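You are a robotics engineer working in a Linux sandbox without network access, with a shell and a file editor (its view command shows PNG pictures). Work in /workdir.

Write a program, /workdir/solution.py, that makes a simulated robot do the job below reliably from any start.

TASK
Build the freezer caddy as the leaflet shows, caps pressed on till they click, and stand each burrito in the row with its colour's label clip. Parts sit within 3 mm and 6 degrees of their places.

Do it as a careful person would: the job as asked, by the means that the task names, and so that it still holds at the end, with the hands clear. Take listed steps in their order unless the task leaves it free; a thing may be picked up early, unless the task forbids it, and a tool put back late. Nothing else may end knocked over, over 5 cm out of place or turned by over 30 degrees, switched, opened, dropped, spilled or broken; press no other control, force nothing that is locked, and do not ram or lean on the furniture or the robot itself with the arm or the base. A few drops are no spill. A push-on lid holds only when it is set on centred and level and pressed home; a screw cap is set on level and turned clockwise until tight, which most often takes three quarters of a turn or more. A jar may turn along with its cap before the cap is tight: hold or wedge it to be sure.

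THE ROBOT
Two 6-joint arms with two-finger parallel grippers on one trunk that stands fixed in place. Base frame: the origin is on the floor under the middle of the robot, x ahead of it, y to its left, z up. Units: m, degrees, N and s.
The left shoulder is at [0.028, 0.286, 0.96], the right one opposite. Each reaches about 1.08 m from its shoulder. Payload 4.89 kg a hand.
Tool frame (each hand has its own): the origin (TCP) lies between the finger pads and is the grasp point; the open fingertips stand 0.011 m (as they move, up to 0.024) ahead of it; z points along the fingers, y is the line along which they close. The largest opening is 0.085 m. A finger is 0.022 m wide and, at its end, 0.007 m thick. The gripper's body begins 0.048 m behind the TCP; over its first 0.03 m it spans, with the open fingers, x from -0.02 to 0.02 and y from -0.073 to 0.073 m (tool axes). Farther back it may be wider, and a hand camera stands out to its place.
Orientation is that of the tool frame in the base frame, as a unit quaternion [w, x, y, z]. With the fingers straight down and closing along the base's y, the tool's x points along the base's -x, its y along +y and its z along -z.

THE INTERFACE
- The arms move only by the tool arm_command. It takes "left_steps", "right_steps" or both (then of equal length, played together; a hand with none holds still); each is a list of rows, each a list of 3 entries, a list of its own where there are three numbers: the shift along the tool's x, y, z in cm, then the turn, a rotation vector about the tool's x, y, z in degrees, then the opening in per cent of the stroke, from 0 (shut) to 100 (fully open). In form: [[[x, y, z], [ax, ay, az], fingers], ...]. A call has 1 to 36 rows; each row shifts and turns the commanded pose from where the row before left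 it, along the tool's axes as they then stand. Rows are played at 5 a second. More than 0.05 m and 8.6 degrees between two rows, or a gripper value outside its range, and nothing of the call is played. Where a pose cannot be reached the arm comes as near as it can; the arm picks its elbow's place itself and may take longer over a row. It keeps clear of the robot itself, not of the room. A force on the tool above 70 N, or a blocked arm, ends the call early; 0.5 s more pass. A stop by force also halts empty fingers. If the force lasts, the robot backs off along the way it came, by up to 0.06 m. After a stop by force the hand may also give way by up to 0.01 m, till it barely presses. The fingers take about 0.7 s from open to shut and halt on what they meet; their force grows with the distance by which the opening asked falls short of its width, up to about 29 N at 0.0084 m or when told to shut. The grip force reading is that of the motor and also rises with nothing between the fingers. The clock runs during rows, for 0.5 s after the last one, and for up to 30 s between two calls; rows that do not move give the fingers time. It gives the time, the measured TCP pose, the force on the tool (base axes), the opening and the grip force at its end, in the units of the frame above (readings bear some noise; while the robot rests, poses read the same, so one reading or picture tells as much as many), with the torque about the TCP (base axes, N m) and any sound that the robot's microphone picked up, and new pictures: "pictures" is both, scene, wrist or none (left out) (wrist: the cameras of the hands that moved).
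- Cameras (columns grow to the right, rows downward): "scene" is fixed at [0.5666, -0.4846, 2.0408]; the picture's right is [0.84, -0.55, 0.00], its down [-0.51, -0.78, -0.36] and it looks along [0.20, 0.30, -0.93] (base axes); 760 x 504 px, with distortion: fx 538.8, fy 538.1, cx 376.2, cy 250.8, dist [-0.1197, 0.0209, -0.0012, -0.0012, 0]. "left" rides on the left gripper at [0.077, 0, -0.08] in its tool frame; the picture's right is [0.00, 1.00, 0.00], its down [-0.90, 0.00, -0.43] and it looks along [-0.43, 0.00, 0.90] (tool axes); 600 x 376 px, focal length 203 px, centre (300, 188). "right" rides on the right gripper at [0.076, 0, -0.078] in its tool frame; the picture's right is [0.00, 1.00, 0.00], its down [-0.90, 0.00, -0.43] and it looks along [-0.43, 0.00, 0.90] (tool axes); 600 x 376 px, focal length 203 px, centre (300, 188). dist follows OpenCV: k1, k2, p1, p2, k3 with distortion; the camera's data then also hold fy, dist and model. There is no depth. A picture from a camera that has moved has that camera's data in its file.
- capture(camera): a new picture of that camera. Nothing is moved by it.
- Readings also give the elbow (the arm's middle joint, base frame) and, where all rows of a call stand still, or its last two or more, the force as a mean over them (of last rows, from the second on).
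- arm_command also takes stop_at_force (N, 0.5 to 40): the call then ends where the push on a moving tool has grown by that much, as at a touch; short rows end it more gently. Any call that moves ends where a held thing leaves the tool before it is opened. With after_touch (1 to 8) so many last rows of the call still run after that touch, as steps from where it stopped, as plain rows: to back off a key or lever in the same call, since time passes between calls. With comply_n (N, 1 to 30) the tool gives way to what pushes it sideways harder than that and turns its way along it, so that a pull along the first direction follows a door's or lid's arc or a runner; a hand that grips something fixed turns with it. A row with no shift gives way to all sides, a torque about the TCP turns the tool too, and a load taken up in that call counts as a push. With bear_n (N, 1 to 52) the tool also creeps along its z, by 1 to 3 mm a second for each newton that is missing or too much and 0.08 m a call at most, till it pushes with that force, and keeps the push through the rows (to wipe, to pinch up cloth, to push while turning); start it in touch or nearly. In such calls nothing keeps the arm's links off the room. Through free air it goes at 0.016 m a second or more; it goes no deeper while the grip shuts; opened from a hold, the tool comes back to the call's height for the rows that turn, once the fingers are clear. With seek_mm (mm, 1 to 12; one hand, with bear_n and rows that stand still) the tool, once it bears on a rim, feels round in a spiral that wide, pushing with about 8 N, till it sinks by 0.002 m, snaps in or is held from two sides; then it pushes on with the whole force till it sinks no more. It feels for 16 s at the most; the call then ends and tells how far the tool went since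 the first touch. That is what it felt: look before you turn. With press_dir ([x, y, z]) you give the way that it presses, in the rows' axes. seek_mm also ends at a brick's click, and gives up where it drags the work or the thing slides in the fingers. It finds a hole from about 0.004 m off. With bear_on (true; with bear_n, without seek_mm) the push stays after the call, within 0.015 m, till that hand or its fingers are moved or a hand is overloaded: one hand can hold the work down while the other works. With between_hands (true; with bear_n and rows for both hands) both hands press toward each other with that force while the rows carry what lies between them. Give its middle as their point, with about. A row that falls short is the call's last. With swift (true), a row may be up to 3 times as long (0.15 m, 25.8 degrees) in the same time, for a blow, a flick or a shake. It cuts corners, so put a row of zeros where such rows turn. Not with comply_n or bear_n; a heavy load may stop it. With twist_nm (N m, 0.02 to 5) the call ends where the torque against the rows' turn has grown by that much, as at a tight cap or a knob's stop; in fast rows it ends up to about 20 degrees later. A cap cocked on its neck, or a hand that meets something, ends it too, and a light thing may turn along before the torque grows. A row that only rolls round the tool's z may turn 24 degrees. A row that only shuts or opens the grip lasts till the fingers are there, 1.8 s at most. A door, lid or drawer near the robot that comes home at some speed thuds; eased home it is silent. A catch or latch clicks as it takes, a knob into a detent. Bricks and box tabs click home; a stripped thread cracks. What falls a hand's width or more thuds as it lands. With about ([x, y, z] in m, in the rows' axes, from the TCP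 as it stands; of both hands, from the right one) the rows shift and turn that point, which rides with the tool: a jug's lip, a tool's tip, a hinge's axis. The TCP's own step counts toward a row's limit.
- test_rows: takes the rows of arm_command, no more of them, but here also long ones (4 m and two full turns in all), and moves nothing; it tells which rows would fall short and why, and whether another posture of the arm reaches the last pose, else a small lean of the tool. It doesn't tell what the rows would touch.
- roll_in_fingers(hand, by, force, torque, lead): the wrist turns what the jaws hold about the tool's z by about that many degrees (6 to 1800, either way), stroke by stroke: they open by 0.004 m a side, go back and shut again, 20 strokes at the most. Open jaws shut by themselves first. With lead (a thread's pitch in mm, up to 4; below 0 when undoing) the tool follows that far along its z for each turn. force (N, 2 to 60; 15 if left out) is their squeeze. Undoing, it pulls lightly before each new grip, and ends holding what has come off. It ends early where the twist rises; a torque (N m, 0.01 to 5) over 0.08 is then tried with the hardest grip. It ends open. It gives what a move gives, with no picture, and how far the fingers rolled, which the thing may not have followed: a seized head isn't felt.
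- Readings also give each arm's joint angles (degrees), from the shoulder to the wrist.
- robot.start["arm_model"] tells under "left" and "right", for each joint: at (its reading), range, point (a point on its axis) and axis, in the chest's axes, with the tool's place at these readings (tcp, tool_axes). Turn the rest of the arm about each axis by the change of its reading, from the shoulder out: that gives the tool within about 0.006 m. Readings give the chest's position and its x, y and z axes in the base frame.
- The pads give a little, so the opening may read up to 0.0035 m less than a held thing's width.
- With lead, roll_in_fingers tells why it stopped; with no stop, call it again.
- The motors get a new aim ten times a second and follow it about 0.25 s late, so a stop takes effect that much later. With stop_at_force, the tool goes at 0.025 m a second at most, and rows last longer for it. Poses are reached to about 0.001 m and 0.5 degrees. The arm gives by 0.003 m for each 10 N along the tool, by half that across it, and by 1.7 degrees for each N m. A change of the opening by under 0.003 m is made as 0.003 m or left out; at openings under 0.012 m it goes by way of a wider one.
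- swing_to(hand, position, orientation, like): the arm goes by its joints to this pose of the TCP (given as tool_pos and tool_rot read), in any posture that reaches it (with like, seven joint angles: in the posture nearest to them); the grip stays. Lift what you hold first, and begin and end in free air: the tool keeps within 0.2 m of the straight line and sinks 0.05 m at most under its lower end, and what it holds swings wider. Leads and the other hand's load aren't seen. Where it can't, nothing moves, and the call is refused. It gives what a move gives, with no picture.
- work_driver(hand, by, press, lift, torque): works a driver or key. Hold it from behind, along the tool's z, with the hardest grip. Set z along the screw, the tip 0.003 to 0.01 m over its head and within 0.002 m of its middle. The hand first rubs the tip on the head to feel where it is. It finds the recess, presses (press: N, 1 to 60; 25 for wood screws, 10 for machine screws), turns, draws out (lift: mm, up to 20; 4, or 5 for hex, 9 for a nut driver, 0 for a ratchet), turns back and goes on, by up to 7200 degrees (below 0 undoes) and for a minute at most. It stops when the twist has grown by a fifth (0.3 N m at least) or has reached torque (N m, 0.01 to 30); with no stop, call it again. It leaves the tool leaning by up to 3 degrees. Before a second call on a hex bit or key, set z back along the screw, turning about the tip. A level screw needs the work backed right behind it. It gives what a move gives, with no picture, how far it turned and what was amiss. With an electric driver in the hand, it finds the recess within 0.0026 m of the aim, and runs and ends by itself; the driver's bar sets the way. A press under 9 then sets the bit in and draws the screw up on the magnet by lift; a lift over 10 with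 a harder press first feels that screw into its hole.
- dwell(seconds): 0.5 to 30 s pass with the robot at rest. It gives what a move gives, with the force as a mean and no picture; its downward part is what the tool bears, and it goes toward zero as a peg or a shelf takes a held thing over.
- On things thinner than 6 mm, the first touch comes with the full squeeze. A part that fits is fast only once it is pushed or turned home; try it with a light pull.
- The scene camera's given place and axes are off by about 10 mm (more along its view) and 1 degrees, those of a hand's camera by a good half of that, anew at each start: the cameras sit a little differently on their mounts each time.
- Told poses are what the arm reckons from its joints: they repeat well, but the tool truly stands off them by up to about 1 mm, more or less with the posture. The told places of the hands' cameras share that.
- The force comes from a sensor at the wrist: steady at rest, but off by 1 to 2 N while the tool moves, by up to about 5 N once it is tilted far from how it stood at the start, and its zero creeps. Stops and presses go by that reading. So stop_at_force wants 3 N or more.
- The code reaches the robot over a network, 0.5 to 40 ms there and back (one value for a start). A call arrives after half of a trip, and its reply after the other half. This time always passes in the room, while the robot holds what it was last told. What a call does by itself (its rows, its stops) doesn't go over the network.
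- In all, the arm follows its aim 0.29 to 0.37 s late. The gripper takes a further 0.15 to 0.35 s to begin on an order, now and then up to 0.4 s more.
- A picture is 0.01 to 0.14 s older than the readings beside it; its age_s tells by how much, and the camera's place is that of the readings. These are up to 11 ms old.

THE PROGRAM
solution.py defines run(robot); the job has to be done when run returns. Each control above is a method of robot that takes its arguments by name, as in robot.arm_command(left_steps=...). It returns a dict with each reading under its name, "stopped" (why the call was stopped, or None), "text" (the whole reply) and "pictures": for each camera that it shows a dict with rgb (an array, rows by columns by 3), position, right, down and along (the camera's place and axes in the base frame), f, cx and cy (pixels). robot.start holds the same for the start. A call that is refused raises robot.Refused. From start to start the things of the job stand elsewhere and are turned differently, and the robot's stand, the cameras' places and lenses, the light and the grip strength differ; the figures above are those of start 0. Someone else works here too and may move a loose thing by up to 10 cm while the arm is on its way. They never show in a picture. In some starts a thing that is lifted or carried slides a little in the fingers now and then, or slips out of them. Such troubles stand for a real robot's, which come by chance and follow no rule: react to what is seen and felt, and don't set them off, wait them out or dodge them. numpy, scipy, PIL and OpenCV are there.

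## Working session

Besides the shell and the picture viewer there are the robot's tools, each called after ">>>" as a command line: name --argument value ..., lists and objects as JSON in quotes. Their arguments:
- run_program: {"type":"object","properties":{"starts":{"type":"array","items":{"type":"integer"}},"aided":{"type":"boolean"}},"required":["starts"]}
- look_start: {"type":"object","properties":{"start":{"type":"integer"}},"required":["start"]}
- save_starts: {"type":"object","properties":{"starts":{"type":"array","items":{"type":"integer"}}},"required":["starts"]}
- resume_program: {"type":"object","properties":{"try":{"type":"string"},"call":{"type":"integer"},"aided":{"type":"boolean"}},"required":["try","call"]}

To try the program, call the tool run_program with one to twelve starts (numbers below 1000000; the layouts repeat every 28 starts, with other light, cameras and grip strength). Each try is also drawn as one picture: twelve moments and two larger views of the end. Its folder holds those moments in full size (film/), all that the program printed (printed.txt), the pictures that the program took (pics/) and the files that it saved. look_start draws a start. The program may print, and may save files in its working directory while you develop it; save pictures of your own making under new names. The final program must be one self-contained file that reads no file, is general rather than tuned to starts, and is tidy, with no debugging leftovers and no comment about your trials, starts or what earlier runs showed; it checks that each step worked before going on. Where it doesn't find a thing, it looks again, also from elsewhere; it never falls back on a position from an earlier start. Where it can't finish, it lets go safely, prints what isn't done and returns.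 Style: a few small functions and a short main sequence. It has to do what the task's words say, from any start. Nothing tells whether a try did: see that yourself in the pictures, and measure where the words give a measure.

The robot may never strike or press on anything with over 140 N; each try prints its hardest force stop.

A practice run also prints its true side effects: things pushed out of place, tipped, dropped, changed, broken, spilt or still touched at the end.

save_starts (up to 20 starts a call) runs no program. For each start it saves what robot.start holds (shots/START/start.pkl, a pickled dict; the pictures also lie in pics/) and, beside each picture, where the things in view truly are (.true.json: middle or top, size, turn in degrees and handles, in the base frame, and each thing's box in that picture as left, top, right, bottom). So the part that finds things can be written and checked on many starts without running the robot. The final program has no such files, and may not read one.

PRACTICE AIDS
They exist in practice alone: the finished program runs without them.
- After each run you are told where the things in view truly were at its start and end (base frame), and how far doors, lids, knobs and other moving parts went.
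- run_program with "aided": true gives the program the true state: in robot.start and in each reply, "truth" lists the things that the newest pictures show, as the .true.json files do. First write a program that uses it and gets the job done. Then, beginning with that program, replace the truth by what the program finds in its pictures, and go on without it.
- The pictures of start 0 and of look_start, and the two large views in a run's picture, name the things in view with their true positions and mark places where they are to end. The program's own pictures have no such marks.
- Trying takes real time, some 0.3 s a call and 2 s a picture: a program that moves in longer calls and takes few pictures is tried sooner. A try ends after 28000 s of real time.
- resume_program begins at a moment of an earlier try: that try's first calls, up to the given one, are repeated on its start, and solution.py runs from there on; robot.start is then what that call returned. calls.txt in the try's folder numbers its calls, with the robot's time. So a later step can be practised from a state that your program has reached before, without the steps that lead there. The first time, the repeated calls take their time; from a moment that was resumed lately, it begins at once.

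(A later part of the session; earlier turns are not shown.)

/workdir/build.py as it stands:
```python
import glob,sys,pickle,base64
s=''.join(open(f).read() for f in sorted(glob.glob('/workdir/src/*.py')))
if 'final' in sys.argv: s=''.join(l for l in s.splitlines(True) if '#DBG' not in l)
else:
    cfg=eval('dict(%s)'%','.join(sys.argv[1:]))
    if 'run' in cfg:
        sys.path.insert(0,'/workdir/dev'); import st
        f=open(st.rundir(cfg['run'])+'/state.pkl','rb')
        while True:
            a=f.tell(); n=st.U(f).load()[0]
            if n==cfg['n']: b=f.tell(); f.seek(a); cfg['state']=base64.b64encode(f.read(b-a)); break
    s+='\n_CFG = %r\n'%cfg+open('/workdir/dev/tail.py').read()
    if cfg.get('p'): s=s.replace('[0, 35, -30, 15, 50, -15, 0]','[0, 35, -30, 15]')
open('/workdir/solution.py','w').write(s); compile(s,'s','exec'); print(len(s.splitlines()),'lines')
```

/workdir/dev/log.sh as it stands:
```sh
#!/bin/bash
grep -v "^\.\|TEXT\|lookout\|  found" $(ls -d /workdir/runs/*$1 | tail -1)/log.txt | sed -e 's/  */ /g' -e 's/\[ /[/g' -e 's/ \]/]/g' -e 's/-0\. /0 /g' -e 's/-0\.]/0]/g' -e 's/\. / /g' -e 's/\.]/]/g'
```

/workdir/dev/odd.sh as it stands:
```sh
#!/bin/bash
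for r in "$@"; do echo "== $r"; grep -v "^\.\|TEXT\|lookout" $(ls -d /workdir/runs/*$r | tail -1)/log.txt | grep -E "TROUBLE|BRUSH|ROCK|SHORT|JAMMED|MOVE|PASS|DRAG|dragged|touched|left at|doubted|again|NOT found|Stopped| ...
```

>>> run_program --starts '[121,122,123,124,125]'

```text
start 121: the program ran to its end; ended at 1213 s after 461 calls; force stops 0; side effects: none; picture: runs/034_start121/film.png
truly, at the start (base frame, m): caddy base middle [0.846, -0.061, 0.951], turned -72.0 degrees; side panel middle [0.758, 0.147, 0.948], turned -72.0 degrees; end panel middle [0.663, 0.117, 0.948], turned -72.0 degrees; short divider middle [0.859, -0.302, 0.948], turned -64.0 degrees; side panel middle [0.806, 0.162, 0.948], turned -72.0 degrees; end panel middle [0.71, 0.132, 0.948], turned -72.0 degrees; short divider middle [0.904, -0.28, 0.948], turned -64.0 degrees; long divider middle [0.949, -0.258, 0.948], turned -64.0 degrees; label clip middle [0.786, -0.376, 0.927], turned -87.0 degrees; frozen burrito middle [0.609, 0.278, 0.931], turned 14.0 degrees; frozen burrito middle [0.681, 0.301, 0.931], turned 19.0 degrees; frozen burrito middle [0.828, 0.357, 0.931], turned 28.0 degrees; label clip middle [0.781, -0.203, 0.927], turned 150.0 degrees; frozen burrito middle [0.85, -0.474, 0.931], turned 13.0 degrees; frozen burrito middle [0.923, -0.451, 0.931], turned -161.0 degrees; frozen burrito middle [1.092, -0.388, 0.931], turned -141.0 degrees
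truly, at the end (base frame, m): caddy base middle [0.845, -0.061, 0.951], turned -72.0 degrees; side panel middle [0.898, -0.044, 0.952], turned -72.0 degrees; end panel middle [0.818, 0.019, 0.952], turned -162.0 degrees; short divider middle [0.836, -0.035, 0.952], turned 18.0 degrees; side panel middle [0.791, -0.078, 0.952], turned -72.0 degrees; end panel middle [0.871, -0.142, 0.952], turned -162.0 degrees; short divider middle [0.853, -0.088, 0.952], turned 18.0 degrees; long divider middle [0.844, -0.062, 0.952], turned 108.0 degrees; label clip middle [0.791, -0.079, 0.983], turned -72.0 degrees; frozen burrito middle [0.836, -0.129, 0.977], turned -72.0 degrees; frozen burrito middle [0.821, -0.072, 0.977], turned -72.0 degrees; frozen burrito middle [0.802, -0.019, 0.977], turned -42.0 degrees; label clip middle [0.898, -0.046, 0.983], turned 108.0 degrees; frozen burrito middle [0.855, 0.002, 0.977], turned 17.0 degrees; frozen burrito middle [0.871, -0.052, 0.977], turned 62.0 degrees; frozen burrito middle [0.889, -0.104, 0.977], turned 46.0 degrees
END calls 461 time 1212.7 cpu 140 MB 489 longest 30

start 122: the program ran to its end; ended at 1234 s after 460 calls; force stops 0; side effects: none; picture: runs/034_start122/film.png
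truly, at the start (base frame, m): caddy base middle [0.81, -0.026, 0.951], turned -72.0 degrees; side panel middle [0.723, 0.182, 0.948], turned -72.0 degrees; end panel middle [0.627, 0.152, 0.948], turned -72.0 degrees; short divider middle [0.813, -0.261, 0.948], turned -72.0 degrees; side panel middle [0.77, 0.198, 0.948], turned -72.0 degrees; end panel middle [0.675, 0.167, 0.948], turned -72.0 degrees; short divider middle [0.86, -0.246, 0.948], turned -72.0 degrees; long divider middle [0.908, -0.231, 0.948], turned -72.0 degrees; label clip middle [0.664, -0.087, 0.927], turned -99.0 degrees; frozen burrito middle [0.573, 0.313, 0.931], turned 14.0 degrees; frozen burrito middle [0.646, 0.336, 0.931], turned 19.0 degrees; frozen burrito middle [0.871, 0.345, 0.931], turned 44.0 degrees; label clip middle [0.928, -0.143, 0.927], turned -94.0 degrees; frozen burrito middle [0.822, -0.451, 0.931], turned 11.0 degrees; frozen burrito middle [0.887, -0.416, 0.931], turned -161.0 degrees; frozen burrito middle [1.023, -0.338, 0.931], turned -129.0 degrees
truly, at the end (base frame, m): caddy base middle [0.81, -0.027, 0.951], turned -72.0 degrees; side panel middle [0.863, -0.009, 0.952], turned -72.0 degrees; end panel middle [0.836, -0.107, 0.952], turned -162.0 degrees; short divider middle [0.801, 0.001, 0.952], turned 18.0 degrees; side panel middle [0.756, -0.044, 0.952], turned -72.0 degrees; end panel middle [0.784, 0.054, 0.952], turned 18.0 degrees; short divider middle [0.818, -0.053, 0.952], turned 18.0 degrees; long divider middle [0.81, -0.026, 0.952], turned 108.0 degrees; label clip middle [0.756, -0.042, 0.983], turned -72.0 degrees; frozen burrito middle [0.801, -0.089, 0.977], turned 18.0 degrees; frozen burrito middle [0.784, -0.035, 0.977],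 turned -27.0 degrees; frozen burrito middle [0.766, 0.016, 0.977], turned -43.0 degrees; label clip middle [0.863, -0.008, 0.983], turned 108.0 degrees; frozen burrito middle [0.822, 0.035, 0.977], turned 18.0 degrees; frozen burrito middle [0.837, -0.017, 0.977], turned 63.0 degrees; frozen burrito middle [0.853, -0.067, 0.977], turned 93.0 degrees
END calls 460 time 1234.2 cpu 147 MB 507 longest 31

start 123: the program ran to its end; ended at 1436 s after 506 calls; force stops 0; side effects: none; picture: runs/034_start123/film.png
truly, at the start (base frame, m): caddy base middle [0.846, -0.061, 0.951], turned -72.0 degrees; side panel middle [0.758, 0.147, 0.948], turned -72.0 degrees; end panel middle [0.663, 0.117, 0.948], turned -72.0 degrees; short divider middle [0.848, -0.297, 0.948], turned -72.0 degrees; side panel middle [0.806, 0.162, 0.948], turned -72.0 degrees; end panel middle [0.71, 0.132, 0.948], turned -72.0 degrees; short divider middle [0.896, -0.281, 0.948], turned -72.0 degrees; long divider middle [0.943, -0.266, 0.948], turned -72.0 degrees; label clip middle [0.712, -0.225, 0.927], turned -52.0 degrees; frozen burrito middle [0.609, 0.278, 0.931], turned 14.0 degrees; frozen burrito middle [0.869, 0.299, 0.931], turned 57.0 degrees; frozen burrito middle [0.739, 0.357, 0.931], turned 27.0 degrees; label clip middle [0.802, -0.215, 0.927], turned 172.0 degrees; frozen burrito middle [0.85, -0.474, 0.931], turned 13.0 degrees; frozen burrito middle [0.935, -0.461, 0.931], turned -158.0 degrees; frozen burrito middle [1.141, -0.379, 0.931], turned -125.0 degrees
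truly, at the end (base frame, m): caddy base middle [0.846, -0.059, 0.951], turned -72.0 degrees; side panel middle [0.899, -0.041, 0.952], turned -72.0 degrees; end panel middle [0.82, 0.021, 0.952], turned -162.0 degrees; short divider middle [0.837, -0.032, 0.952], turned 18.0 degrees; side panel middle [0.792, -0.076, 0.952], turned -72.0 degrees; end panel middle [0.872, -0.139, 0.952], turned -162.0 degrees; short divider middle [0.854, -0.085, 0.952], turned 18.0 degrees; long divider middle [0.846, -0.058, 0.952], turned 108.0 degrees; label clip middle [0.792, -0.077, 0.983], turned -71.0 degrees; frozen burrito middle [0.837, -0.121, 0.977], turned -72.0 degrees; frozen burrito middle [0.798, -0.015, 0.977], turned -86.0 degrees; frozen burrito middle [0.821, -0.069, 0.977], turned -27.0 degrees; label clip middle [0.899, -0.042, 0.983], turned 108.0 degrees; frozen burrito middle [0.871, -0.049, 0.977], turned 64.0 degrees; frozen burrito middle [0.856, 0.002, 0.977], turned 18.0 degrees; frozen burrito middle [0.887, -0.1, 0.977], turned 75.0 degrees
END calls 506 time 1436.3 cpu 191 MB 535 longest 31

start 124: the program ran to its end; ended at 1391 s after 494 calls; force stops 0; side effects: none; picture: runs/034_start124/film.png
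truly, at the start (base frame, m): caddy base middle [0.846, -0.061, 0.951], turned -72.0 degrees; side panel middle [0.758, 0.147, 0.948], turned -72.0 degrees; end panel middle [0.663, 0.117, 0.948], turned -72.0 degrees; short divider middle [0.848, -0.297, 0.948], turned -72.0 degrees; side panel middle [0.806, 0.162, 0.948], turned -72.0 degrees; end panel middle [0.71, 0.132, 0.948], turned -72.0 degrees; short divider middle [0.896, -0.281, 0.948], turned -72.0 degrees; long divider middle [0.943, -0.266, 0.948], turned -72.0 degrees; label clip middle [0.742, -0.257, 0.927], turned -80.0 degrees; frozen burrito middle [0.609, 0.278, 0.931], turned 14.0 degrees; frozen burrito middle [0.661, 0.329, 0.931], turned 32.0 degrees; frozen burrito middle [0.873, 0.383, 0.931], turned 3.0 degrees; label clip middle [0.784, -0.193, 0.927], turned 152.0 degrees; frozen burrito middle [0.847, -0.478, 0.931], turned 9.0 degrees; frozen burrito middle [0.923, -0.451, 0.931], turned -161.0 degrees; frozen burrito middle [1.066, -0.388, 0.931], turned -137.0 degrees
truly, at the end (base frame, m): caddy base middle [0.846, -0.061, 0.951], turned -72.0 degrees; side panel middle [0.899, -0.044, 0.952], turned -72.0 degrees; end panel middle [0.82, 0.02, 0.952], turned -162.0 degrees; short divider middle [0.837, -0.034, 0.952], turned 18.0 degrees; side panel middle [0.793, -0.078, 0.952], turned -72.0 degrees; end panel middle [0.871, -0.141, 0.952], turned -162.0 degrees; short divider middle [0.854, -0.087, 0.952], turned 18.0 degrees; long divider middle [0.846, -0.06, 0.952], turned 107.0 degrees; label clip middle [0.793, -0.078, 0.983], turned -72.0 degrees; frozen burrito middle [0.819, -0.07, 0.977], turned -28.0 degrees; frozen burrito middle [0.838, -0.124, 0.977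], turned -72.0 degrees; frozen burrito middle [0.804, -0.018, 0.977], turned -27.0 degrees; label clip middle [0.9, -0.045, 0.983], turned 108.0 degrees; frozen burrito middle [0.874, -0.054, 0.977], turned 50.0 degrees; frozen burrito middle [0.859, -0.001, 0.977], turned 16.0 degrees; frozen burrito middle [0.886, -0.105, 0.977], turned 60.0 degrees
END calls 494 time 1390.9 cpu 179 MB 504 longest 30

start 125: the program ran to its end; ended at 1452 s after 526 calls; force stops 0; side effects: none; picture: runs/034_start125/film.png
truly, at the start (base frame, m): caddy base middle [0.81, -0.026, 0.951], turned -72.0 degrees; side panel middle [0.723, 0.182, 0.948], turned -72.0 degrees; end panel middle [0.627, 0.152, 0.948], turned -72.0 degrees; short divider middle [0.813, -0.261, 0.948], turned -72.0 degrees; side panel middle [0.77, 0.198, 0.948], turned -72.0 degrees; end panel middle [0.675, 0.167, 0.948], turned -72.0 degrees; short divider middle [0.86, -0.246, 0.948], turned -72.0 degrees; long divider middle [0.908, -0.231, 0.948], turned -72.0 degrees; label clip middle [1.01, -0.226, 0.927], turned -47.0 degrees; frozen burrito middle [0.574, 0.313, 0.931], turned 14.0 degrees; frozen burrito middle [0.646, 0.336, 0.931], turned 19.0 degrees; frozen burrito middle [0.854, 0.351, 0.931], turned 38.0 degrees; label clip middle [0.698, -0.138, 0.927], turned -125.0 degrees; frozen burrito middle [0.815, -0.439, 0.931], turned 13.0 degrees; frozen burrito middle [0.887, -0.416, 0.931], turned -161.0 degrees; frozen burrito middle [1.008, -0.412, 0.931], turned 171.0 degrees
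truly, at the end (base frame, m): caddy base middle [0.811, -0.026, 0.951], turned -73.0 degrees; side panel middle [0.865, -0.009, 0.952], turned -73.0 degrees; end panel middle [0.836, -0.107, 0.952], turned -162.0 degrees; short divider middle [0.804, 0.001, 0.952], turned 17.0 degrees; side panel middle [0.757, -0.043, 0.952], turned -73.0 degrees; end panel middle [0.787, 0.054, 0.952], turned 17.0 degrees; short divider middle [0.82, -0.052, 0.952], turned 17.0 degrees; long divider middle [0.812, -0.026, 0.952], turned 107.0 degrees; label clip middle [0.758, -0.044, 0.983], turned -73.0 degrees; frozen burrito middle [0.8, -0.094, 0.977], turned 16.0 degrees; frozen burrito middle [0.786, -0.034, 0.977], turned -12.0 degrees; frozen burrito middle [0.77, 0.018, 0.977], turned -43.0 degrees; label clip middle [0.865, -0.01, 0.983], turned 107.0 degrees; frozen burrito middle [0.822, 0.038, 0.977], turned 15.0 degrees; frozen burrito middle [0.839, -0.018, 0.977], turned 47.0 degrees; frozen burrito middle [0.857, -0.072, 0.977], turned 34.0 degrees
END calls 526 time 1452.1 cpu 190 MB 601 longest 30
```

```bash
cd /workdir; N=70 W=170 dev/odd.sh 034_start121 034_start122 034_start123 034_start124 034_start125
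```

```text
== 034_start121
 ROCK at [-15.4 0.4 -56.3 0 -0.3 0.1]
 JAMMED (0, 0) True [-8.9 -0.7 -7 -0.1 -0.2 -0] [0.9 -2 -0.9] 42.0
== 034_start122
 ROCK at [-24.3 0 -52 0.2 0.3 -0.5]
MOVE green clip @291 (152 67 17 up+z yaw -23) to @291 (120 -120 17 up+z yaw 60) [R c14 t30 r0 e31 s85 o22 g(-8 23)] [R c11 t30 r0 e98 s-21 o22 g(-8 23)] [L c11 t30 r0 e58
 left at 0.95 [0.9 0.6 0 0 0 -0.3] 
TROUBLE the right arm would not reach @393
== 034_start123
 ROCK at [-34.2 -0.2 -47.8 0.5 -0.3 -0.2]
TROUBLE the green burrito is not where it was @411
 F green burrito 0.88 @445 (434 -19 21 up+y yaw 1) 
 F green burrito 0.74 @463 (435 -19 21 up+y yaw -179) 
== 034_start124
 NOT found red burrito [0.25] @40 (-396 163 21 up+y yaw -21) 
TROUBLE no red burrito is in sight @357
 F red burrito 0.78 askew @389 (-409 167 22 up-y yaw -16) 
 F red burrito 0.76 @405 (-409 167 21 up+y yaw -16) 
== 034_start125
 ROCK at [-25.4 0 -53.7 -0.2 0.2 0]
TROUBLE the cap is not where it was @245
 F cap 0.94 @279 (-88 -160 8 up+z yaw -75) 
 F cap 0.88 @295 (-88 -160 8 up+z yaw -73) 
MOVE red clip @336 (253 128 17 up+z yaw 29) to @336 (280 120 17 up+z yaw -60) [R c94 t35 r0 e42 s44 o54 g(-0 23)] [R c97 t35 r0 e27 s-46 o54 g(-0 23)] [R c12 t30 r0 e35 s
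 left at 0.93 [0 -0.7 0 0 0 -0.7] 
```

View /workdir/runs/034_start125/film.png

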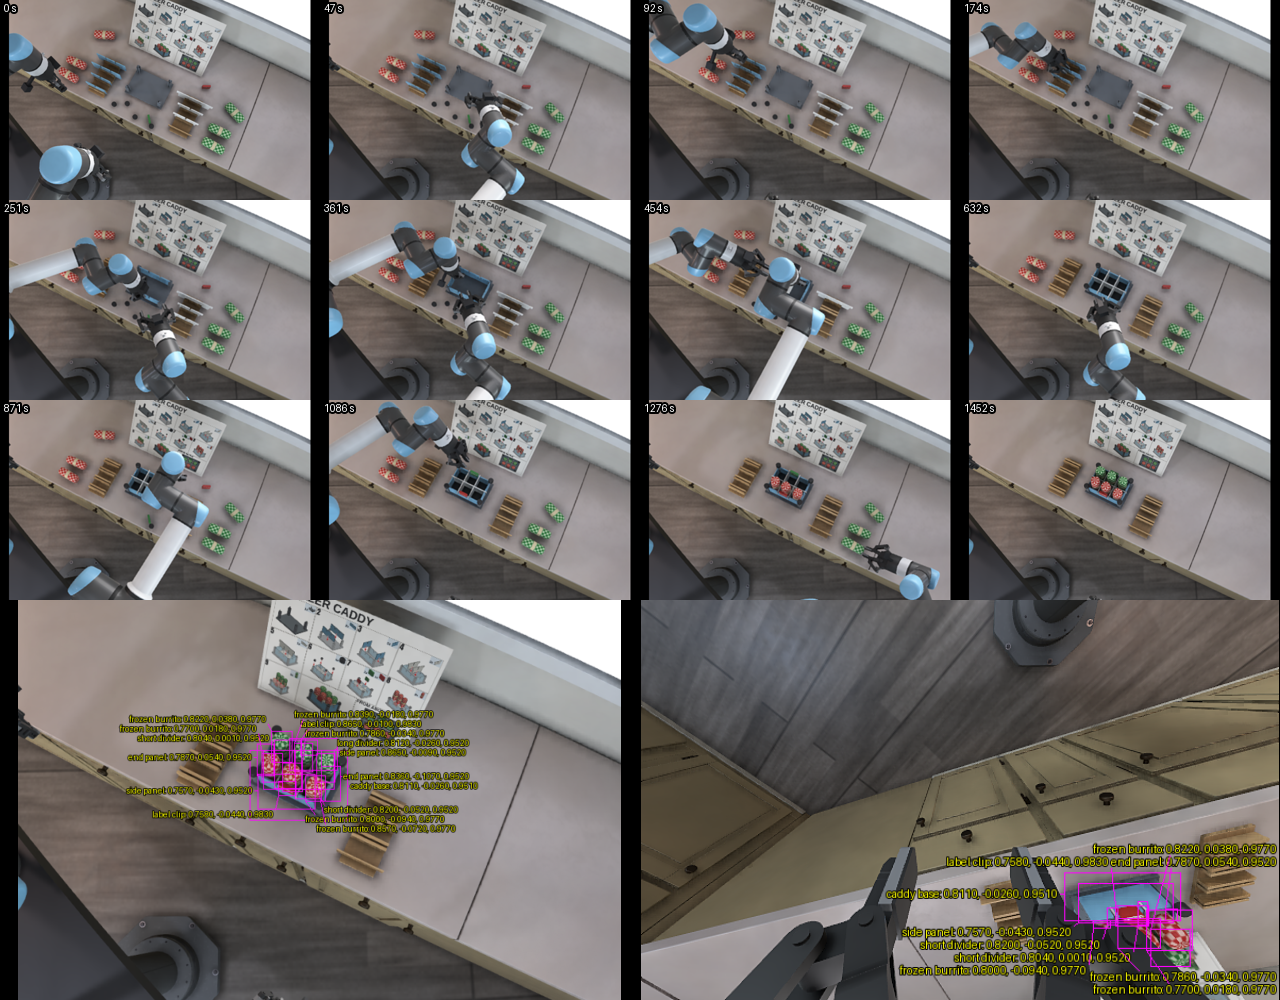

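```bash
cd /workdir; for r in 121 122 123 125; do echo == $r; dev/log.sh 034_start$r | grep -B6 -A2 ROCK | cut -c1-220; done; cat dev/t93.py
```

```text
== 121
end panel @111 t322 (-224 -125 38 up+z yaw 0) [R c10 t15 r0 e58 s80 o21 g(-3 26)] [R c4 t15 r0 e49 s-4 o21 g(-3 26)]
 before grasp 0.96 [-1.6 -0.9 0 0 0 -0.1]
 before grasp 0.83 [0.2 0 0 0 0 -0.2]
 gripped 4.1 [-0.4 0.2 0.3 -0.1 0 0] [0.6 0.1 -0.1]
 (reconsidered) False 0.73 0.66
 inspect @124 0.72 0.75 [-0.2 -0.5 -0.2 0 0 -0.1] [-1.1 0 -0.4 0 0.9 0] 
 ROCK at [-15.4 0.4 -56.3 0 -0.3 0.1]
 lowered (0, 0.0) True [0.6 0 -1.1 0 0.1 0] [0.3 0.1 0.2] 4.1
 inspect @134 0.65 1.0 [-0.5 -0.7 0.1 0 0 0.6] [0 -0.1 0.3 0 0.5 0.2] 
== 122
cal left 0.74 [2.5 -3.2 -10.6 -0.2 -0.7 0.5] [1.2 -4.5 -1.2 0 0 -1.7]
side panel @40 t124 (-224 -18 38 up+z yaw -1) [L c11 t25 r0 e91 s-70 o21 g(-4 25)] [L c10 t25 r0 e43 s-56 o21 g(-4 25)]
 before grasp 0.66 [-1.7 0 0 0 0 0]
 before grasp 0.4 [0.1 -0.1 0 0 0 -0.2]
 gripped 4.0 [-0.5 0 -0.1 -0.2 0.2 0] [-0.5 2.1 0.9]
 inspect @52 0.73 0.83 [0.5 -0.5 0.4 0 0 0.3] [0.3 0 -0.1 0 -0.1 0] 
 ROCK at [-24.3 0 -52 0.2 0.3 -0.5]
 lowered (0, 0.0) True [-0.9 0.1 -0.6 0 0 -0.1] [-0.2 2.9 2.3] 4.0
 inspect @62 0.68 0.98 [0.8 0 -0.4 0 0 -0.1] [0 -0.1 0 0.3 -0.1 0.1] 
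== 123
cal left 0.82 [2 -0.4 -0.2 0.5 0.5 -0.9] [0.1 0.3 0.5 0 0 1.8]
side panel @39 t122 (-224 -27 38 up+z yaw 2) [L c15 t35 r0 e88 s-68 o21 g(-6 25)] [L c20 t35 r0 e36 s-54 o21 g(-6 25)]
 before grasp 0.8 [1.2 0.1 0 0 0 0.1]
 before grasp 0.8 [-1.8 -0.4 0 0 0 -0.1]
 gripped 4.0 [0 0.1 -0.5 0 -0.2 -0.1] [0.4 2.1 1.6]
 inspect @53 0.79 0.82 [-0.3 0.2 -0.3 0 0 -0.2] [1.2 -0.2 0.4 0 0.2 0.1] 
 ROCK at [-34.2 -0.2 -47.8 0.5 -0.3 -0.2]
 lowered (0, 0.0) True [-1 -0.3 -0.2 -0.1 0.1 -0.1] [0.3 2.4 1.8] 4.0
 inspect @63 0.76 0.99 [-0.8 0.3 0.1 0 0 0.7] [0 -0.3 -0.3 0.6 -0.1 -0.2] 
== 125
cal left 0.68 [-2.3 -2.8 0.2 0 0.1 0.2] [1.9 -3 -2.6 0 0 0.5]
side panel @40 t123 (-223 -24 38 up+z yaw 0) [L c11 t25 r0 e91 s-70 o21 g(-4 25)] [L c10 t25 r0 e44 s-56 o21 g(-4 25)]
 before grasp 0.75 [-1.9 0.1 0 0 0 -0.2]
 before grasp 0.68 [-0.9 -0.3 0 0 0 0.2]
 gripped 4.1 [0.2 -0.4 -0.2 -0.1 0.1 0.1] [1 0.4 -1.9]
 inspect @52 0.71 0.87 [0.6 1 0 0 0 -0.3] [1.7 -0.1 -1.1 0 0 0.1] 
 ROCK at [-25.4 0 -53.7 -0.2 0.2 0]
 lowered (0, 0.0) True [-1.3 -0.3 -1 0 -0.2 0.1] [2 0.1 0.3] 4.1
 (reconsidered) False 0.8 0.76
import glob,re,sys,collections
cnt=collections.Counter(); out=[]
for d in sorted(glob.glob('/workdir/runs/0*')):
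    if int(d.split('/')[-1][:3])<int(sys.argv[1]): continue
    try: L=open(d+'/log.txt').read().split('\n')
    except: continue
    name=None; seq=[]
    def flush():
        global seq
        if seq:
            cnt[name,'n']+=1
            if len(seq)>1 or seq[0][0]=='J': cnt[name,'jam']+=1; out.append((name,d.split('/')[-1],at,hold,' '.join(seq)))
        seq=[]
    for l in L:
        m=re.match(r'((?:side|end|short|long|red|green) \w+|cap) @(\d+)',l)
        if m: flush(); name=m[1].replace('red ','').replace('green ',''); at=m[2]; hold=re.findall(r'\[([LR]) c\d+ (t\d+)',l)[-1]; hold=''.join(hold)
        m=re.match(r'\s+(JAMMED|lowered) \((.*?)\) \w+ \w* ?\[(.*?)\]',l)
        if m:
            v=[float(x) for x in m[3].split()]; t=(v[0]**2+v[2]**2)**.5
            seq.append('%s(%s)%s'%(m[1][0],m[2].replace('.0','').replace(' ',''),'%.0f'%t if m[1][0]=='J' else ''))
    flush()
for k in sorted({k for k,_ in cnt}): print(k,cnt[k,'n'],cnt[k,'jam'])
for o in sorted(out): print(*o)
```

```bash
cd /workdir; cat dev/tail.py | head -120; python build.py early=1 p=1 last=6 seed=2
```

```text
# ---- development helpers
import pickle as _pickle, time as _time, traceback as _tb, io as _io
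np.set_printoptions(suppress=True, linewidth=200, precision=2)
import builtins as _b
def print(*a):
    with open('log.txt', 'a') as f: _b.print(*a, file=f)
    if str(a[0]).startswith(('Stopped', 'END', 'Traceback')): _b.print(*a)
class _Rec:
    def __init__(s, robot): s.r, s.n, s.start, s.Refused, s.truth, s.t = robot, 0, robot.start, robot.Refused, {}, 0; s.note(robot.start)
    longest = last = 0
    def note(s, r):
        s.longest, s.last = max(s.longest, _time.process_time() - s.last), _time.process_time()
        s.t = r.get('time_s', s.t)
        for p in (r.get('pictures') or {}).values(): p['n'] = s.n
        if r.get('truth') is not None: s.truth = r['truth']
        if r.get('heard') and r['heard'] != 'snap': print('   HEARD', r['heard'], 'call', s.n)
        if r.get('stopped') and 'as much as was asked' not in r['stopped']: print('   STOPPED', r['stopped'], 'call', s.n)
        odd = [l for l in r.get('text', '').split('\n') if l and 'joints allow' not in l and not l.startswith(('left_', 'right_', 'chest', 'time', 'heard', 'stopped', 'picture'))]
        if odd and 'time_s' in r and s.n: print('   TEXT', odd, s.n)
        return r
    def arm_command(s, **k):
        s.n += 1
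        if _D.get('now') and _D['now'][0] == _D.get('phase'):
            key = [a for a in k if a.endswith('_steps')][0]; rows = k[key]
            if rows[0][2] == 0 and len(rows) > 2:
                cut = min(int(_D['now'][1]), len(rows) - 2) if _D['now'][1] > 1 else max(int(_D['now'][1] * (len(rows) - 2 if _D['phase'] != 'lower' else 8)), 0); gap = (_B[0].arms[key[0] == 'r'].gap + 9) / .85
                tail = (rows[cut:cut + 3] + [[[0, 0, 0], [0, 0, 0], 0]] * 6)[:6]
                k = {key: rows[:cut][:30] + [[a, b, gap] for a, b, _ in tail]}
                r = s.note(s.r.arm_command(**k)); s.n += 1
                print('INJECT', _D.pop('now'), 'row', cut, 'of', len(rows), 'at', (inv(_B[0].site) @ np.r_[np.multiply(r[key[:-5] + 'tool_pos'], 1000), 1])[:3].round(), '@%d' % s.n)
                r = s.note(s.r.arm_command(**{key: [[[0, 0, 0], [0, 0, 0], 0]] * 6})); r['stopped'] = 'the held thing left the tool'
                return r
        return s.note(s.r.arm_command(**k))
    def capture(s, **k): s.n += 1; return s.note(s.r.capture(**k))
    def dwell(s, **k): s.n += 1; return s.note(s.r.dwell(**k))
def describe(bench, t):
    P = inv(bench.site) @ t.pose
    up = int(np.argmax(abs(P[2, :3]))); ax = 0 if up == 2 or 'burr' not in t.shape.name else 2
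    return '@%d t%d (%.0f %.0f %.0f up%s%s yaw %.0f) %s' % (_R.n, _R.t, *P[:3, 3], '+-'[int(P[2, up] < 0)], 'xyz'[up], np.degrees(np.arctan2(P[1, ax], P[0, ax])), truth_error(bench, t))
def describe_hold(h):
    p = h.arm.posture(h.tool)
    return '[%s c%.0f t%.0f r%.0f e%.0f s%.0f o%.0f g(%.0f %.0f)]' % (h.arm.name[0].upper(), h.cost, np.degrees(np.arccos(min(1, -h.tool[2, 2]))), np.degrees(np.arcsin(h.tool[2, 1])), p[2], p[5], h.grasp.opening, h.grasp.pose[0, 3], h.grasp.pose[2, 3])
def truth_error(bench, t):
    c = [o for o in _R.truth if o['name'].split()[-1] == t.shape.name.split()[-1]]
    if not c: return ''
    o = min(c, key=lambda o: norm(np.multiply(o['centre'], 1000) - t.pose[:3, 3]))
    return 'TRUE%s tilt %s' % (((np.multiply(o['centre'], 1000) - t.pose[:3, 3]) @ bench.site[:3, :3]).round(1), o.get('tilt'))
class _P(_pickle.Pickler):
    def persistent_id(s, o):
        if isinstance(o, type) and o.__name__ in ('Thing', 'Frame', 'View', 'Arm', 'Bench', 'Grasp', 'Hold'): return ('global', o.__name__)
        if isinstance(o, Shape):
            n = [k for k, v in globals().items() if v is o]
            return ('global', n[0]) if n else ('fingers', [g for g in range(-2, 90) if fingers(g) is o][0])
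        if isinstance(o, _Rec): return ('none',)
        if isinstance(o, np.ndarray) and o.size > 20000: return ('none',)
_vi = View.__init__
def _vinit(self, arm, picture, *a):
    _vi(self, arm, picture, *a); self.n, self.arm = picture['n'], arm
    if _B[0] is not None:
        with open('state.pkl', 'ab') as f: _B[0].truth = _R.truth; _P(f).dump((self.n, self, _B[0]))
View.__init__ = _vinit
_B = [None]; _bi = Bench.__init__
def _binit(self, robot): _bi(self, robot); _B[0] = self
Bench.__init__ = _binit
_D = {}
def _phased(f, name):
    def g(*a, **k):
        old = _D.get('phase'); _D['phase'] = name if name != 'carry' or a[0].held_by(a[1]) else None
        try: return f(*a, **k)
        finally: _D['phase'] = old
    return g
Bench.travel, take, lower = _phased(Bench.travel, 'carry'), _phased(take, 'lift'), _phased(lower, 'lower')
_install = install
def install(bench, shape, goal):
    i = [g is goal for _, g in STEPS].index(True)
    if i > _CFG.get('last', 99): return
    rng = np.random.default_rng([_R.seed, i, _CFG.get('seed', 0)]); _D.pop('now', None)
    if i in _CFG.get('drops', {}): _D['now'] = _CFG['drops'][i]
    elif _CFG.get('early'): _D['now'] = ('carry', int(rng.integers(2, 10))) if rng.random() < _CFG['p'] else None
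    elif rng.random() < _CFG.get('p', 0): _D['now'] = (str(rng.choice(['carry', 'lower', 'lift'], p=[.8, .1, .1])), round(rng.random(), 2))
    try: _install(bench, shape, goal)
    except Trouble as t:
        print('FAILED', i, shape.name, t, '@%d' % _R.n); _D['fails'] = _D.get('fails', 0) + 1
        if not _CFG.get('p') or _D['fails'] > 1 or bench.loads(): raise
def _resume(robot):
    import base64
    class U(_pickle.Unpickler):
        def persistent_load(s, p): return None if p[0] == 'none' else fingers(p[1]) if p[0] == 'fingers' else globals()[p[1]]
    b = _B[0] = U(_io.BytesIO(base64.b64decode(_CFG['state']))).load()[2]; b.robot = robot
    for a in b.arms: a.robot = robot; a.read(robot.start)
    try:
        if _CFG.get('recover'): recover(b, 0)
        for shape, goal in STEPS: install(b, shape, goal)
    except Trouble as t: print('Stopped', t)
    withdraw(b)
_run = _resume if 'state' in _CFG else run
def run(robot):
    global _R
    _R = _Rec(robot); _R.n = _CFG.get('n', 0); _R.seed = int(abs(robot.start['left_tool_pos'][0] * 1e4 + robot.start['right_tool_pos'][1] * 1e7)); t0 = _time.process_time()
    try: _run(_R)
    except Exception: print(_tb.format_exc())
    print('END calls', _R.n, 'time', _R.t, 'cpu', round(_time.process_time() - t0), 'MB', __import__('resource').getrusage(0).ru_maxrss // 1000, 'longest', round(_R.longest))
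1744 lines
```

>>> run_program --starts '[1,16,25,12]' --aided true

```text
start 1: the program ran to its end; ended at 3637 s after 991 calls; force stops 0; side effects: caddy end0 on the floor; picture: runs/035_start1/film.png
truly, at the start (base frame, m): caddy base middle [0.81, -0.026, 0.951], turned -72.0 degrees; side panel middle [0.723, 0.182, 0.948], turned -72.0 degrees; end panel middle [0.627, 0.152, 0.948], turned -72.0 degrees; short divider middle [0.813, -0.261, 0.948], turned -72.0 degrees; side panel middle [0.77, 0.198, 0.948], turned -72.0 degrees; end panel middle [0.675, 0.167, 0.948], turned -72.0 degrees; short divider middle [0.86, -0.246, 0.948], turned -72.0 degrees; long divider middle [0.908, -0.231, 0.948], turned -72.0 degrees; label clip middle [0.709, -0.204, 0.927], turned 148.0 degrees; frozen burrito middle [0.576, 0.314, 0.931], turned 18.0 degrees; frozen burrito middle [0.646, 0.336, 0.931], turned 19.0 degrees; frozen burrito middle [0.823, 0.411, 0.931], turned 13.0 degrees; label clip middle [1.03, -0.355, 0.927], turned -157.0 degrees; frozen burrito middle [0.815, -0.439, 0.931], turned 13.0 degrees; frozen burrito middle [0.887, -0.416, 0.931], turned -161.0 degrees; frozen burrito middle [0.96, -0.393, 0.931], turned -158.0 degrees
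truly, at the end (base frame, m): caddy base middle [0.81, -0.026, 0.951], turned -72.0 degrees; side panel middle [0.863, -0.008, 0.952], turned -72.0 degrees; end panel middle [0.422, -0.494, 0.002], turned -57.0 degrees; short divider middle [0.801, 0.001, 0.952], turned -162.0 degrees; side panel middle [0.756, -0.042, 0.952], turned -72.0 degrees; end panel middle [0.835, -0.106, 0.952], turned -162.0 degrees; short divider middle [0.818, -0.052, 0.952], turned -162.0 degrees; long divider middle [0.81, -0.025, 0.952], turned 107.0 degrees; label clip middle [0.698, -0.101, 0.927], turned -162.0 degrees; frozen burrito middle [0.576, 0.314, 0.931], turned 18.0 degrees; frozen burrito middle [0.646, 0.336, 0.931], turned 19.0 degrees; frozen burrito middle [0.823, 0.411, 0.931], turned 13.0 degrees; label clip middle [1.03, -0.355, 0.927], turned -157.0 degrees; frozen burrito middle [0.815, -0.439, 0.931], turned 13.0 degrees; frozen burrito middle [0.887, -0.416, 0.931], turned -161.0 degrees; frozen burrito middle [0.96, -0.393, 0.931], turned -158.0 degrees
END calls 991 time 3637.3 cpu 777 MB 986 longest 68

start 16: the program ran to its end; ended at 2969 s after 819 calls; force stops 0; side effects: none; picture: runs/035_start16/film.png
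truly, at the start (base frame, m): caddy base middle [0.846, -0.061, 0.951], turned -72.0 degrees; side panel middle [0.758, 0.147, 0.948], turned -72.0 degrees; end panel middle [0.663, 0.117, 0.948], turned -72.0 degrees; short divider middle [0.848, -0.297, 0.948], turned -72.0 degrees; side panel middle [0.806, 0.162, 0.948], turned -72.0 degrees; end panel middle [0.71, 0.132, 0.948], turned -72.0 degrees; short divider middle [0.896, -0.281, 0.948], turned -72.0 degrees; long divider middle [0.943, -0.266, 0.948], turned -72.0 degrees; label clip middle [0.978, -0.19, 0.927], turned -126.0 degrees; frozen burrito middle [0.609, 0.283, 0.931], turned 25.0 degrees; frozen burrito middle [0.681, 0.301, 0.931], turned 19.0 degrees; frozen burrito middle [0.852, 0.377, 0.931], turned 21.0 degrees; label clip middle [0.785, -0.211, 0.927], turned -47.0 degrees; frozen burrito middle [0.85, -0.474, 0.931], turned 13.0 degrees; frozen burrito middle [0.923, -0.451, 0.931], turned -161.0 degrees; frozen burrito middle [1.061, -0.371, 0.931], turned -170.0 degrees
truly, at the end (base frame, m): caddy base middle [0.845, -0.061, 0.951], turned -72.0 degrees; side panel middle [0.899, -0.044, 0.952], turned 108.0 degrees; end panel middle [0.82, 0.019, 0.952], turned 17.0 degrees; short divider middle [0.837, -0.035, 0.952], turned 18.0 degrees; side panel middle [0.792, -0.078, 0.952], turned -72.0 degrees; end panel middle [0.87, -0.141, 0.952], turned -162.0 degrees; short divider middle [0.854, -0.088, 0.952], turned -162.0 degrees; long divider middle [0.845, -0.062, 0.952], turned -72.0 degrees; label clip middle [0.978, -0.19, 0.927], turned -126.0 degrees; frozen burrito middle [0.609, 0.283, 0.931], turned 25.0 degrees; frozen burrito middle [0.681, 0.301, 0.931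], turned 19.0 degrees; frozen burrito middle [0.852, 0.377, 0.931], turned 21.0 degrees; label clip middle [0.785, -0.211, 0.927], turned -47.0 degrees; frozen burrito middle [0.85, -0.474, 0.931], turned 13.0 degrees; frozen burrito middle [0.923, -0.451, 0.931], turned -161.0 degrees; frozen burrito middle [1.061, -0.371, 0.931], turned -170.0 degrees
END calls 819 time 2968.7 cpu 552 MB 694 longest 43

start 25: the program ran to its end; ended at 793 s after 237 calls; force stops 0; side effects: none; picture: runs/035_start25/film.png
truly, at the start (base frame, m): caddy base middle [0.846, -0.061, 0.951], turned -72.0 degrees; side panel middle [0.758, 0.147, 0.948], turned -72.0 degrees; end panel middle [0.663, 0.117, 0.948], turned -72.0 degrees; short divider middle [0.848, -0.297, 0.948], turned -72.0 degrees; side panel middle [0.806, 0.162, 0.948], turned -72.0 degrees; end panel middle [0.71, 0.132, 0.948], turned -72.0 degrees; short divider middle [0.896, -0.281, 0.948], turned -72.0 degrees; long divider middle [0.943, -0.266, 0.948], turned -72.0 degrees; label clip middle [0.746, -0.283, 0.927], turned 63.0 degrees; frozen burrito middle [0.62, 0.258, 0.931], turned 16.0 degrees; frozen burrito middle [0.681, 0.301, 0.931], turned 19.0 degrees; frozen burrito middle [0.846, 0.331, 0.931], turned 57.0 degrees; label clip middle [0.716, -0.144, 0.927], turned 138.0 degrees; frozen burrito middle [0.853, -0.482, 0.931], turned 10.0 degrees; frozen burrito middle [0.923, -0.451, 0.931], turned -161.0 degrees; frozen burrito middle [1.057, -0.387, 0.931], turned -161.0 degrees
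truly, at the end (base frame, m): caddy base middle [0.846, -0.061, 0.951], turned -72.0 degrees; side panel middle [0.925, -0.345, 0.971], turned 54.0 degrees; end panel middle [0.663, 0.117, 0.948], turned -72.0 degrees; short divider middle [0.848, -0.297, 0.948], turned -72.0 degrees; side panel middle [0.806, 0.162, 0.948], turned -72.0 degrees; end panel middle [0.71, 0.132, 0.948], turned -72.0 degrees; short divider middle [0.895, -0.281, 0.948], turned -72.0 degrees; long divider middle [0.944, -0.266, 0.948], turned -72.0 degrees; label clip middle [0.746, -0.283, 0.927], turned 63.0 degrees; frozen burrito middle [0.62, 0.258, 0.931], turned 16.0 degrees; frozen burrito middle [0.681, 0.301, 0.931], turned 19.0 degrees; frozen burrito middle [0.846, 0.331, 0.931], turned 57.0 degrees; label clip middle [0.716, -0.144, 0.927], turned 138.0 degrees; frozen burrito middle [0.853, -0.482, 0.931], turned 10.0 degrees; frozen burrito middle [0.923, -0.451, 0.931], turned -160.0 degrees; frozen burrito middle [1.057, -0.387, 0.931], turned -161.0 degrees
Stopped, as the side panel is out of reach. Not in place: side panel, side panel, end panel, end panel, short divider, short divider, long divider, cap, cap, cap, cap, red clip, green clip, red burrito, red burrito, red burrito, green burrito, green burrito, green burrito.
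END calls 237 time 792.8 cpu 135 MB 442 longest 34

start 12: the program ran to its end; ended at 2624 s after 735 calls; force stops 0; side effects: none; picture: runs/035_start12/film.png
truly, at the start (base frame, m): caddy base middle [0.846, -0.061, 0.951], turned -72.0 degrees; side panel middle [0.758, 0.147, 0.948], turned -72.0 degrees; end panel middle [0.663, 0.117, 0.948], turned -72.0 degrees; short divider middle [0.848, -0.297, 0.948], turned -72.0 degrees; side panel middle [0.806, 0.162, 0.948], turned -72.0 degrees; end panel middle [0.71, 0.132, 0.948], turned -72.0 degrees; short divider middle [0.896, -0.281, 0.948], turned -72.0 degrees; long divider middle [0.943, -0.266, 0.948], turned -72.0 degrees; label clip middle [0.742, -0.257, 0.927], turned -80.0 degrees; frozen burrito middle [0.609, 0.278, 0.931], turned 14.0 degrees; frozen burrito middle [0.661, 0.329, 0.931], turned 32.0 degrees; frozen burrito middle [0.873, 0.383, 0.931], turned 3.0 degrees; label clip middle [0.784, -0.193, 0.927], turned 152.0 degrees; frozen burrito middle [0.847, -0.478, 0.931], turned 9.0 degrees; frozen burrito middle [0.923, -0.451, 0.931], turned -161.0 degrees; frozen burrito middle [1.066, -0.388, 0.931], turned -137.0 degrees
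truly, at the end (base frame, m): caddy base middle [0.844, -0.059, 0.951], turned -73.0 degrees; side panel middle [0.898, -0.043, 0.952], turned -73.0 degrees; end panel middle [0.82, 0.022, 0.952], turned -163.0 degrees; short divider middle [0.837, -0.032, 0.952], turned -163.0 degrees; side panel middle [0.791, -0.075, 0.952], turned -73.0 degrees; end panel middle [0.869, -0.139, 0.952], turned -163.0 degrees; short divider middle [0.853, -0.086, 0.952], turned 17.0 degrees; long divider middle [0.845, -0.058, 0.952], turned 107.0 degrees; label clip middle [0.711, -0.02, 0.927], turned 18.0 degrees; frozen burrito middle [0.609, 0.278, 0.931], turned 14.0 degrees; frozen burrito middle [0.661, 0.329, 0.931], turned 32.0 degrees; frozen burrito middle [0.873, 0.383, 0.931], turned 3.0 degrees; label clip middle [0.748, -0.136, 0.927], turned -132.0 degrees; frozen burrito middle [0.847, -0.478, 0.931], turned 9.0 degrees; frozen burrito middle [0.923, -0.451, 0.931], turned -161.0 degrees; frozen burrito middle [1.066, -0.388, 0.931], turned -137.0 degrees
END calls 735 time 2624.4 cpu 464 MB 739 longest 64
```

```bash
cd /workdir; N=110 W=170 dev/odd.sh 035_start25 035_start1
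```

```text
== 035_start25
INJECT ('carry', 9) row 9 at [-12 47 190] @54
 F side panel 0.86 askew @87 (-45 16 14 up-y yaw -179) TRUE[0 -0.2 0.1] tilt 90
PASS side panel @106 (-45 16 14 up-y yaw -179) TRUE[-0.1 -0.2 0.1] tilt 90 [L c26 t0 r-0 e39 s-55 o76 g(-70 0)] [L c317 t43 r-43 e59 s1 o76 g(-70 0)] [R c324 t47 r47 e75 
TROUBLE the side panel is out of reach @135
TROUBLE the side panel is out of reach @167
TROUBLE the side panel is out of reach @201
TROUBLE the side panel is out of reach @233
FAILED 0 side panel the side panel is out of reach @233
Stopped, as the side panel is out of reach Not in place: side panel, side panel, end panel, end panel, short divider, short divider, long divider, cap, cap, cap, cap, red
== 035_start1
INJECT ('carry', 6) row 6 at [-67 42 190] @54
 F side panel 0.86 askew @87 (-92 35 42 up+z yaw 2) TRUE[-0.7 0.1 0.2] tilt 0
 ROCK at [-8 0.5 -16.6 0 0.2 0.1]
INJECT ('carry', 9) row 9 at [-11 -60 191] @137
 F side panel 0.81 askew @170 (-75 -37 41 up+z yaw -4) TRUE[0 -0.1 0.6] tilt 0
 ROCK at [-0.2 -0.1 -19.1 0.1 -0.2 -0]
INJECT ('carry', 6) row 6 at [-73 -63 192] @215
 F end panel 0.91 @251 (-135 -78 2 up+y yaw 105) TRUE[0 0.4 0] tilt 90
DRAG end panel @291 (-135 -77 2 up+y yaw 104) TRUE[0.2 0.1 0] tilt 90 to @291 (-126 -74 2 up+y yaw 119) 1 of 1 right [29 40 65 0 0 1]
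 touched [0.1 0 6.6 0.1 0.3 -0] [0.1 0.3 0.3]
 dragged [0 1.3 6.6 -0.1 0.1 0.2] [-2.2 1.4 3.9]
 left at 0.9 [1 0 -0.4 0 -1.9 0] TRUE[-0.5 -0.2 0] tilt 90
PASS end panel @298 (-127 -73 2 up+y yaw 117) TRUE[-0.5 -0.2 0] tilt 90 [R c21 t0 r0 e66 s17 o76 g(-40 0)] [R c329 t53 r-42 e85 s129 o76 g(-40 0)] [L c316 t48 r-37 e86 s-
INJECT ('carry', 6) row 6 at [-105 -148 161] @307
 F end panel 0.81 @342 (2 -45 38 up+z yaw 3) TRUE[-1.5 -3.5 4] tilt 0
 F end panel 0.43 @359 (-0 -48 38 up+z yaw 2) TRUE[1.3 -0.7 4] tilt 0
BRUSH 2
TROUBLE the end panel is not where it was @366
 NOT F rack 0.41 @397 (226 -21 0 up+z yaw 1) 
 NOT F rack 0.4 @397 (226 -22 0 up+z yaw 1) 
TROUBLE the end panel is not where it was @403
 F rack 0.61 @435 (227 -19 0 up+z yaw 0) 
 NOT F end panel 0.4 askew @435 (36 5 45 up-y yaw -113) TRUE[48.2 4.2 -3.2] tilt 0
 NOT F rack 0.58 @453 (227 -19 0 up+z yaw 0) 
 NOT F end panel 0.44 askew @453 (-84 8 41 up+z yaw 90) TRUE[84.6 -56.3 0.7] tilt 0
TROUBLE no end panel is in sight @453
 NOT F rack 0.58 @487 (226 -17 0 up+z yaw 0) 
 NOT F end panel 0.39 @487 (19 -43 38 up+z yaw 6) TRUE[-18 -5.6 4] tilt 0
 NOT F rack 0.58 @487 (226 -17 0 up+z yaw 0) 
 NOT F end panel 0.39 @487 (19 -43 38 up+z yaw 6) TRUE[-18 -5.6 4] tilt 0
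TROUBLE no end panel is in sight @487
FAILED 3 end panel no end panel is in sight @487
INJECT ('carry', 8) row 8 at [36 -11 182] @505
 F rack 0.6 @541 (226 -21 0 up+z yaw 0) 
 NOT F end panel 0.08 @541 (-5 -37 38 up+z yaw 16) TRUE[5.9 -11.7 4] tilt 0
 F short divider 0.77 askew @541 (60 -14 74 up-y yaw 44) TRUE[-0.8 0.5 0.4] tilt 90
 NOT F rack 0.56 @576 (227 -46 0 up+z yaw 1) 
 NOT F end panel 0.07 @576 (1 -37 38 up+z yaw 15) TRUE[0.3 -11.2 4] tilt 0
 F short divider 0.76 askew @576 (60 -13 73 up+y yaw -136) TRUE[-0.7 0.4 0.5] tilt 90
PASS short divider @576 (60 -13 73 up+y yaw -136) TRUE[-0.7 0.4 0.5] tilt 90 [R c21 t1 r-1 e52 s135 o76 g(40 0)] [R c298 t58 r-9 e89 s-108 o76 g(40 0)] [L c339 t69 r32 e6
INJECT ('carry', 2) row 2 at [165 -8 184] @628
 F rack 0.58 @664 (227 -21 0 up+z yaw -0) 
 NOT F end panel 0.18 askew @664 (37 2 14 up+y yaw 90) TRUE[46.5 6.8 28] tilt 0
 F short divider 0.77 askew @664 (147 -28 2 up-y yaw 86) TRUE[-0.8 0 0.2] tilt 90
 NOT F rack 0.58 @696 (226 -45 0 up+z yaw 1) 
 NOT F end panel 0.1 askew @696 (39 2 16 up-y yaw 91) TRUE[44.6 7 25.8] tilt 0
 F short divider 0.82 @696 (147 -28 2 up+y yaw -94) TRUE[-0.1 0.2 0] tilt 90
PASS short divider @696 (147 -28 2 up+y yaw -94) TRUE[-0.1 0.2 0] tilt 90 [L c100 t30 r0 e30 s-126 o82 g(50 0)] [L c336 t68 r-43 e115 s11 o82 g(50 0)] [R c288 t62 r1 e91 
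 SHORT [1 0.4 -17.7 -0.5 0.2 -0.1] [-39 65 30 -17 25 -126] [-39 63 31 -18 25 -126] [0.3 0.3 3.2]
TROUBLE the left arm did not arrive: row 19 (left hand): the force on the tool changed by as much as was asked; the commanded pose now lies on the row's line, as far alon
 NOT F rack 0.47 @734 (226 -22 0 up+z yaw -0) 
 NOT F end panel 0.29 @734 (31 41 38 up+z yaw -21) TRUE[-30.4 24.3 4] tilt 0
 NOT F rack 0.47 @734 (226 -22 0 up+z yaw -0) 
 NOT F end panel 0.29 @734 (31 41 38 up+z yaw -21) TRUE[-30.4 24.3 4] tilt 0
PASS short divider @734 (147 -28 2 up+y yaw -94) TRUE[-0.5 0.5 0] tilt 90 [L c101 t30 r0 e30 s-126 o82 g(50 0)] [L c336 t68 r-43 e115 s11 o82 g(50 0)] [R c288 t62 r1 e91 
 SHORT [-0.4 0.3 -4 -0.3 -0.2 0] [-39 65 30 -17 25 -126] [-39 64 31 -17 25 -126] [1 -0.2 1.8]
TROUBLE the left arm did not arrive: row 22 (left hand): the force on the tool changed by as much as was asked; the commanded pose now lies on the row's line, as far alon
 F rack 0.69 @773 (227 -14 0 up+z yaw -1) 
 NOT F end panel 0.36 askew @773 (13 -2 45 up-y yaw 90) TRUE[-12 -46.8 -3.4] tilt 0
 F rack 0.64 @790 (227 -15 0 up+z yaw -1) 
 NOT F end panel 0.14 askew @790 (47 4 12 up+y yaw 96) TRUE[36.6 4.8 29.8] tilt 0
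MOVE red clip @790 (140 -141 17 up+z yaw 40) TRUE[0.5 0.2 0] tilt 0 to @790 (40 -120 17 up+z yaw 90) TRUE[100.8 -21.1 0] tilt 0 [R c2 t0 r0 e82 s-40 o22 g(-0 25)] [R c0 t
 left at 0.81 [-1.1 0.2 0 0 0 0.2] TRUE[-0.7 0.2 0] tilt 0
MOVE cap @806 (90 -115 8 up+z yaw -31) to @806 (-0 -120 8 up+z yaw 45) [L c7 t0 r0 e30 s3 o38 g(-0 19)] [L c7 t0 r0 e58 s0 o38 g(-0 19)]
 left at 0.96 [0.1 0 0 0 0 0.4] 
DRAG short divider @820 (147 -28 2 up+y yaw -94) TRUE[-0.5 0.5 0] tilt 90 to @820 (127 -128 2 up+y yaw -94) 5 of 5 right [8 45 56 0 0 37]
 touched [-0.4 -0.2 6.7 0.3 0.2 -0] [-0.5 -0.8 0]
 dragged [-0.3 -0.4 6.5 0.5 0.1 -0.1] [1.1 -1.8 4.8]
 left at 0.93 [-0.3 0 -0.4 0 0 0] TRUE[-0.4 0.5 0] tilt 90
PASS short divider @829 (128 -128 2 up+y yaw -94) TRUE[-0.4 0.5 0] tilt 90 [L c30 t0 r0 e29 s-130 o76 g(40 0)] [L c303 t46 r-27 e66 s19 o76 g(40 0)] [R c327 t55 r44 e45 s
INJECT ('carry', 8) row 8 at 134 @877
 F rack 0.63 @913 (227 -28 0 up+z yaw 0) 
 NOT F end panel 0.23 @913 (58 0 38 up+z yaw 91) TRUE[26.1 8.5 4] tilt 0
 F long divider 0.87 @913 (148 -42 2 up+y yaw -86) TRUE[-0.9 0.4 0] tilt 90
 F rack 0.61 @945 (227 -28 0 up+z yaw 0) 
 NOT F end panel 0.46 @945 (63 32 38 up+z yaw 75) TRUE[20.7 -23.6 4] tilt 0
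 F long divider 0.85 @945 (147 -42 2 up+y yaw -86) TRUE[-0.7 0.4 0] tilt 90
DRAG long divider @945 (147 -42 2 up+y yaw -86) TRUE[-0.7 0.4 0] tilt 90 to @945 (147 -102 2 up+y yaw -86) 3 of 3 right [8 43 60 0 0 52]
 touched [0.5 0.5 6.6 0.1 0.2 0.1] [0.3 0.2 -0.4]
 dragged [-0.3 0.5 6.6 0.1 0.1 0.1] [1 0.5 3.4]
 left at 0.87 [-0.4 0 0 0 0.2 0] TRUE[-0.5 0.2 0] tilt 90
PASS long divider @950 (147 -101 2 up+y yaw -86) TRUE[-0.5 0.2 0] tilt 90 [R c49 t0 r0 e87 s-164 o76 g(56 0)] [R c306 t44 r-26 e72 s-109 o76 g(56 0)] [L c335 t56 r46 e57 
```

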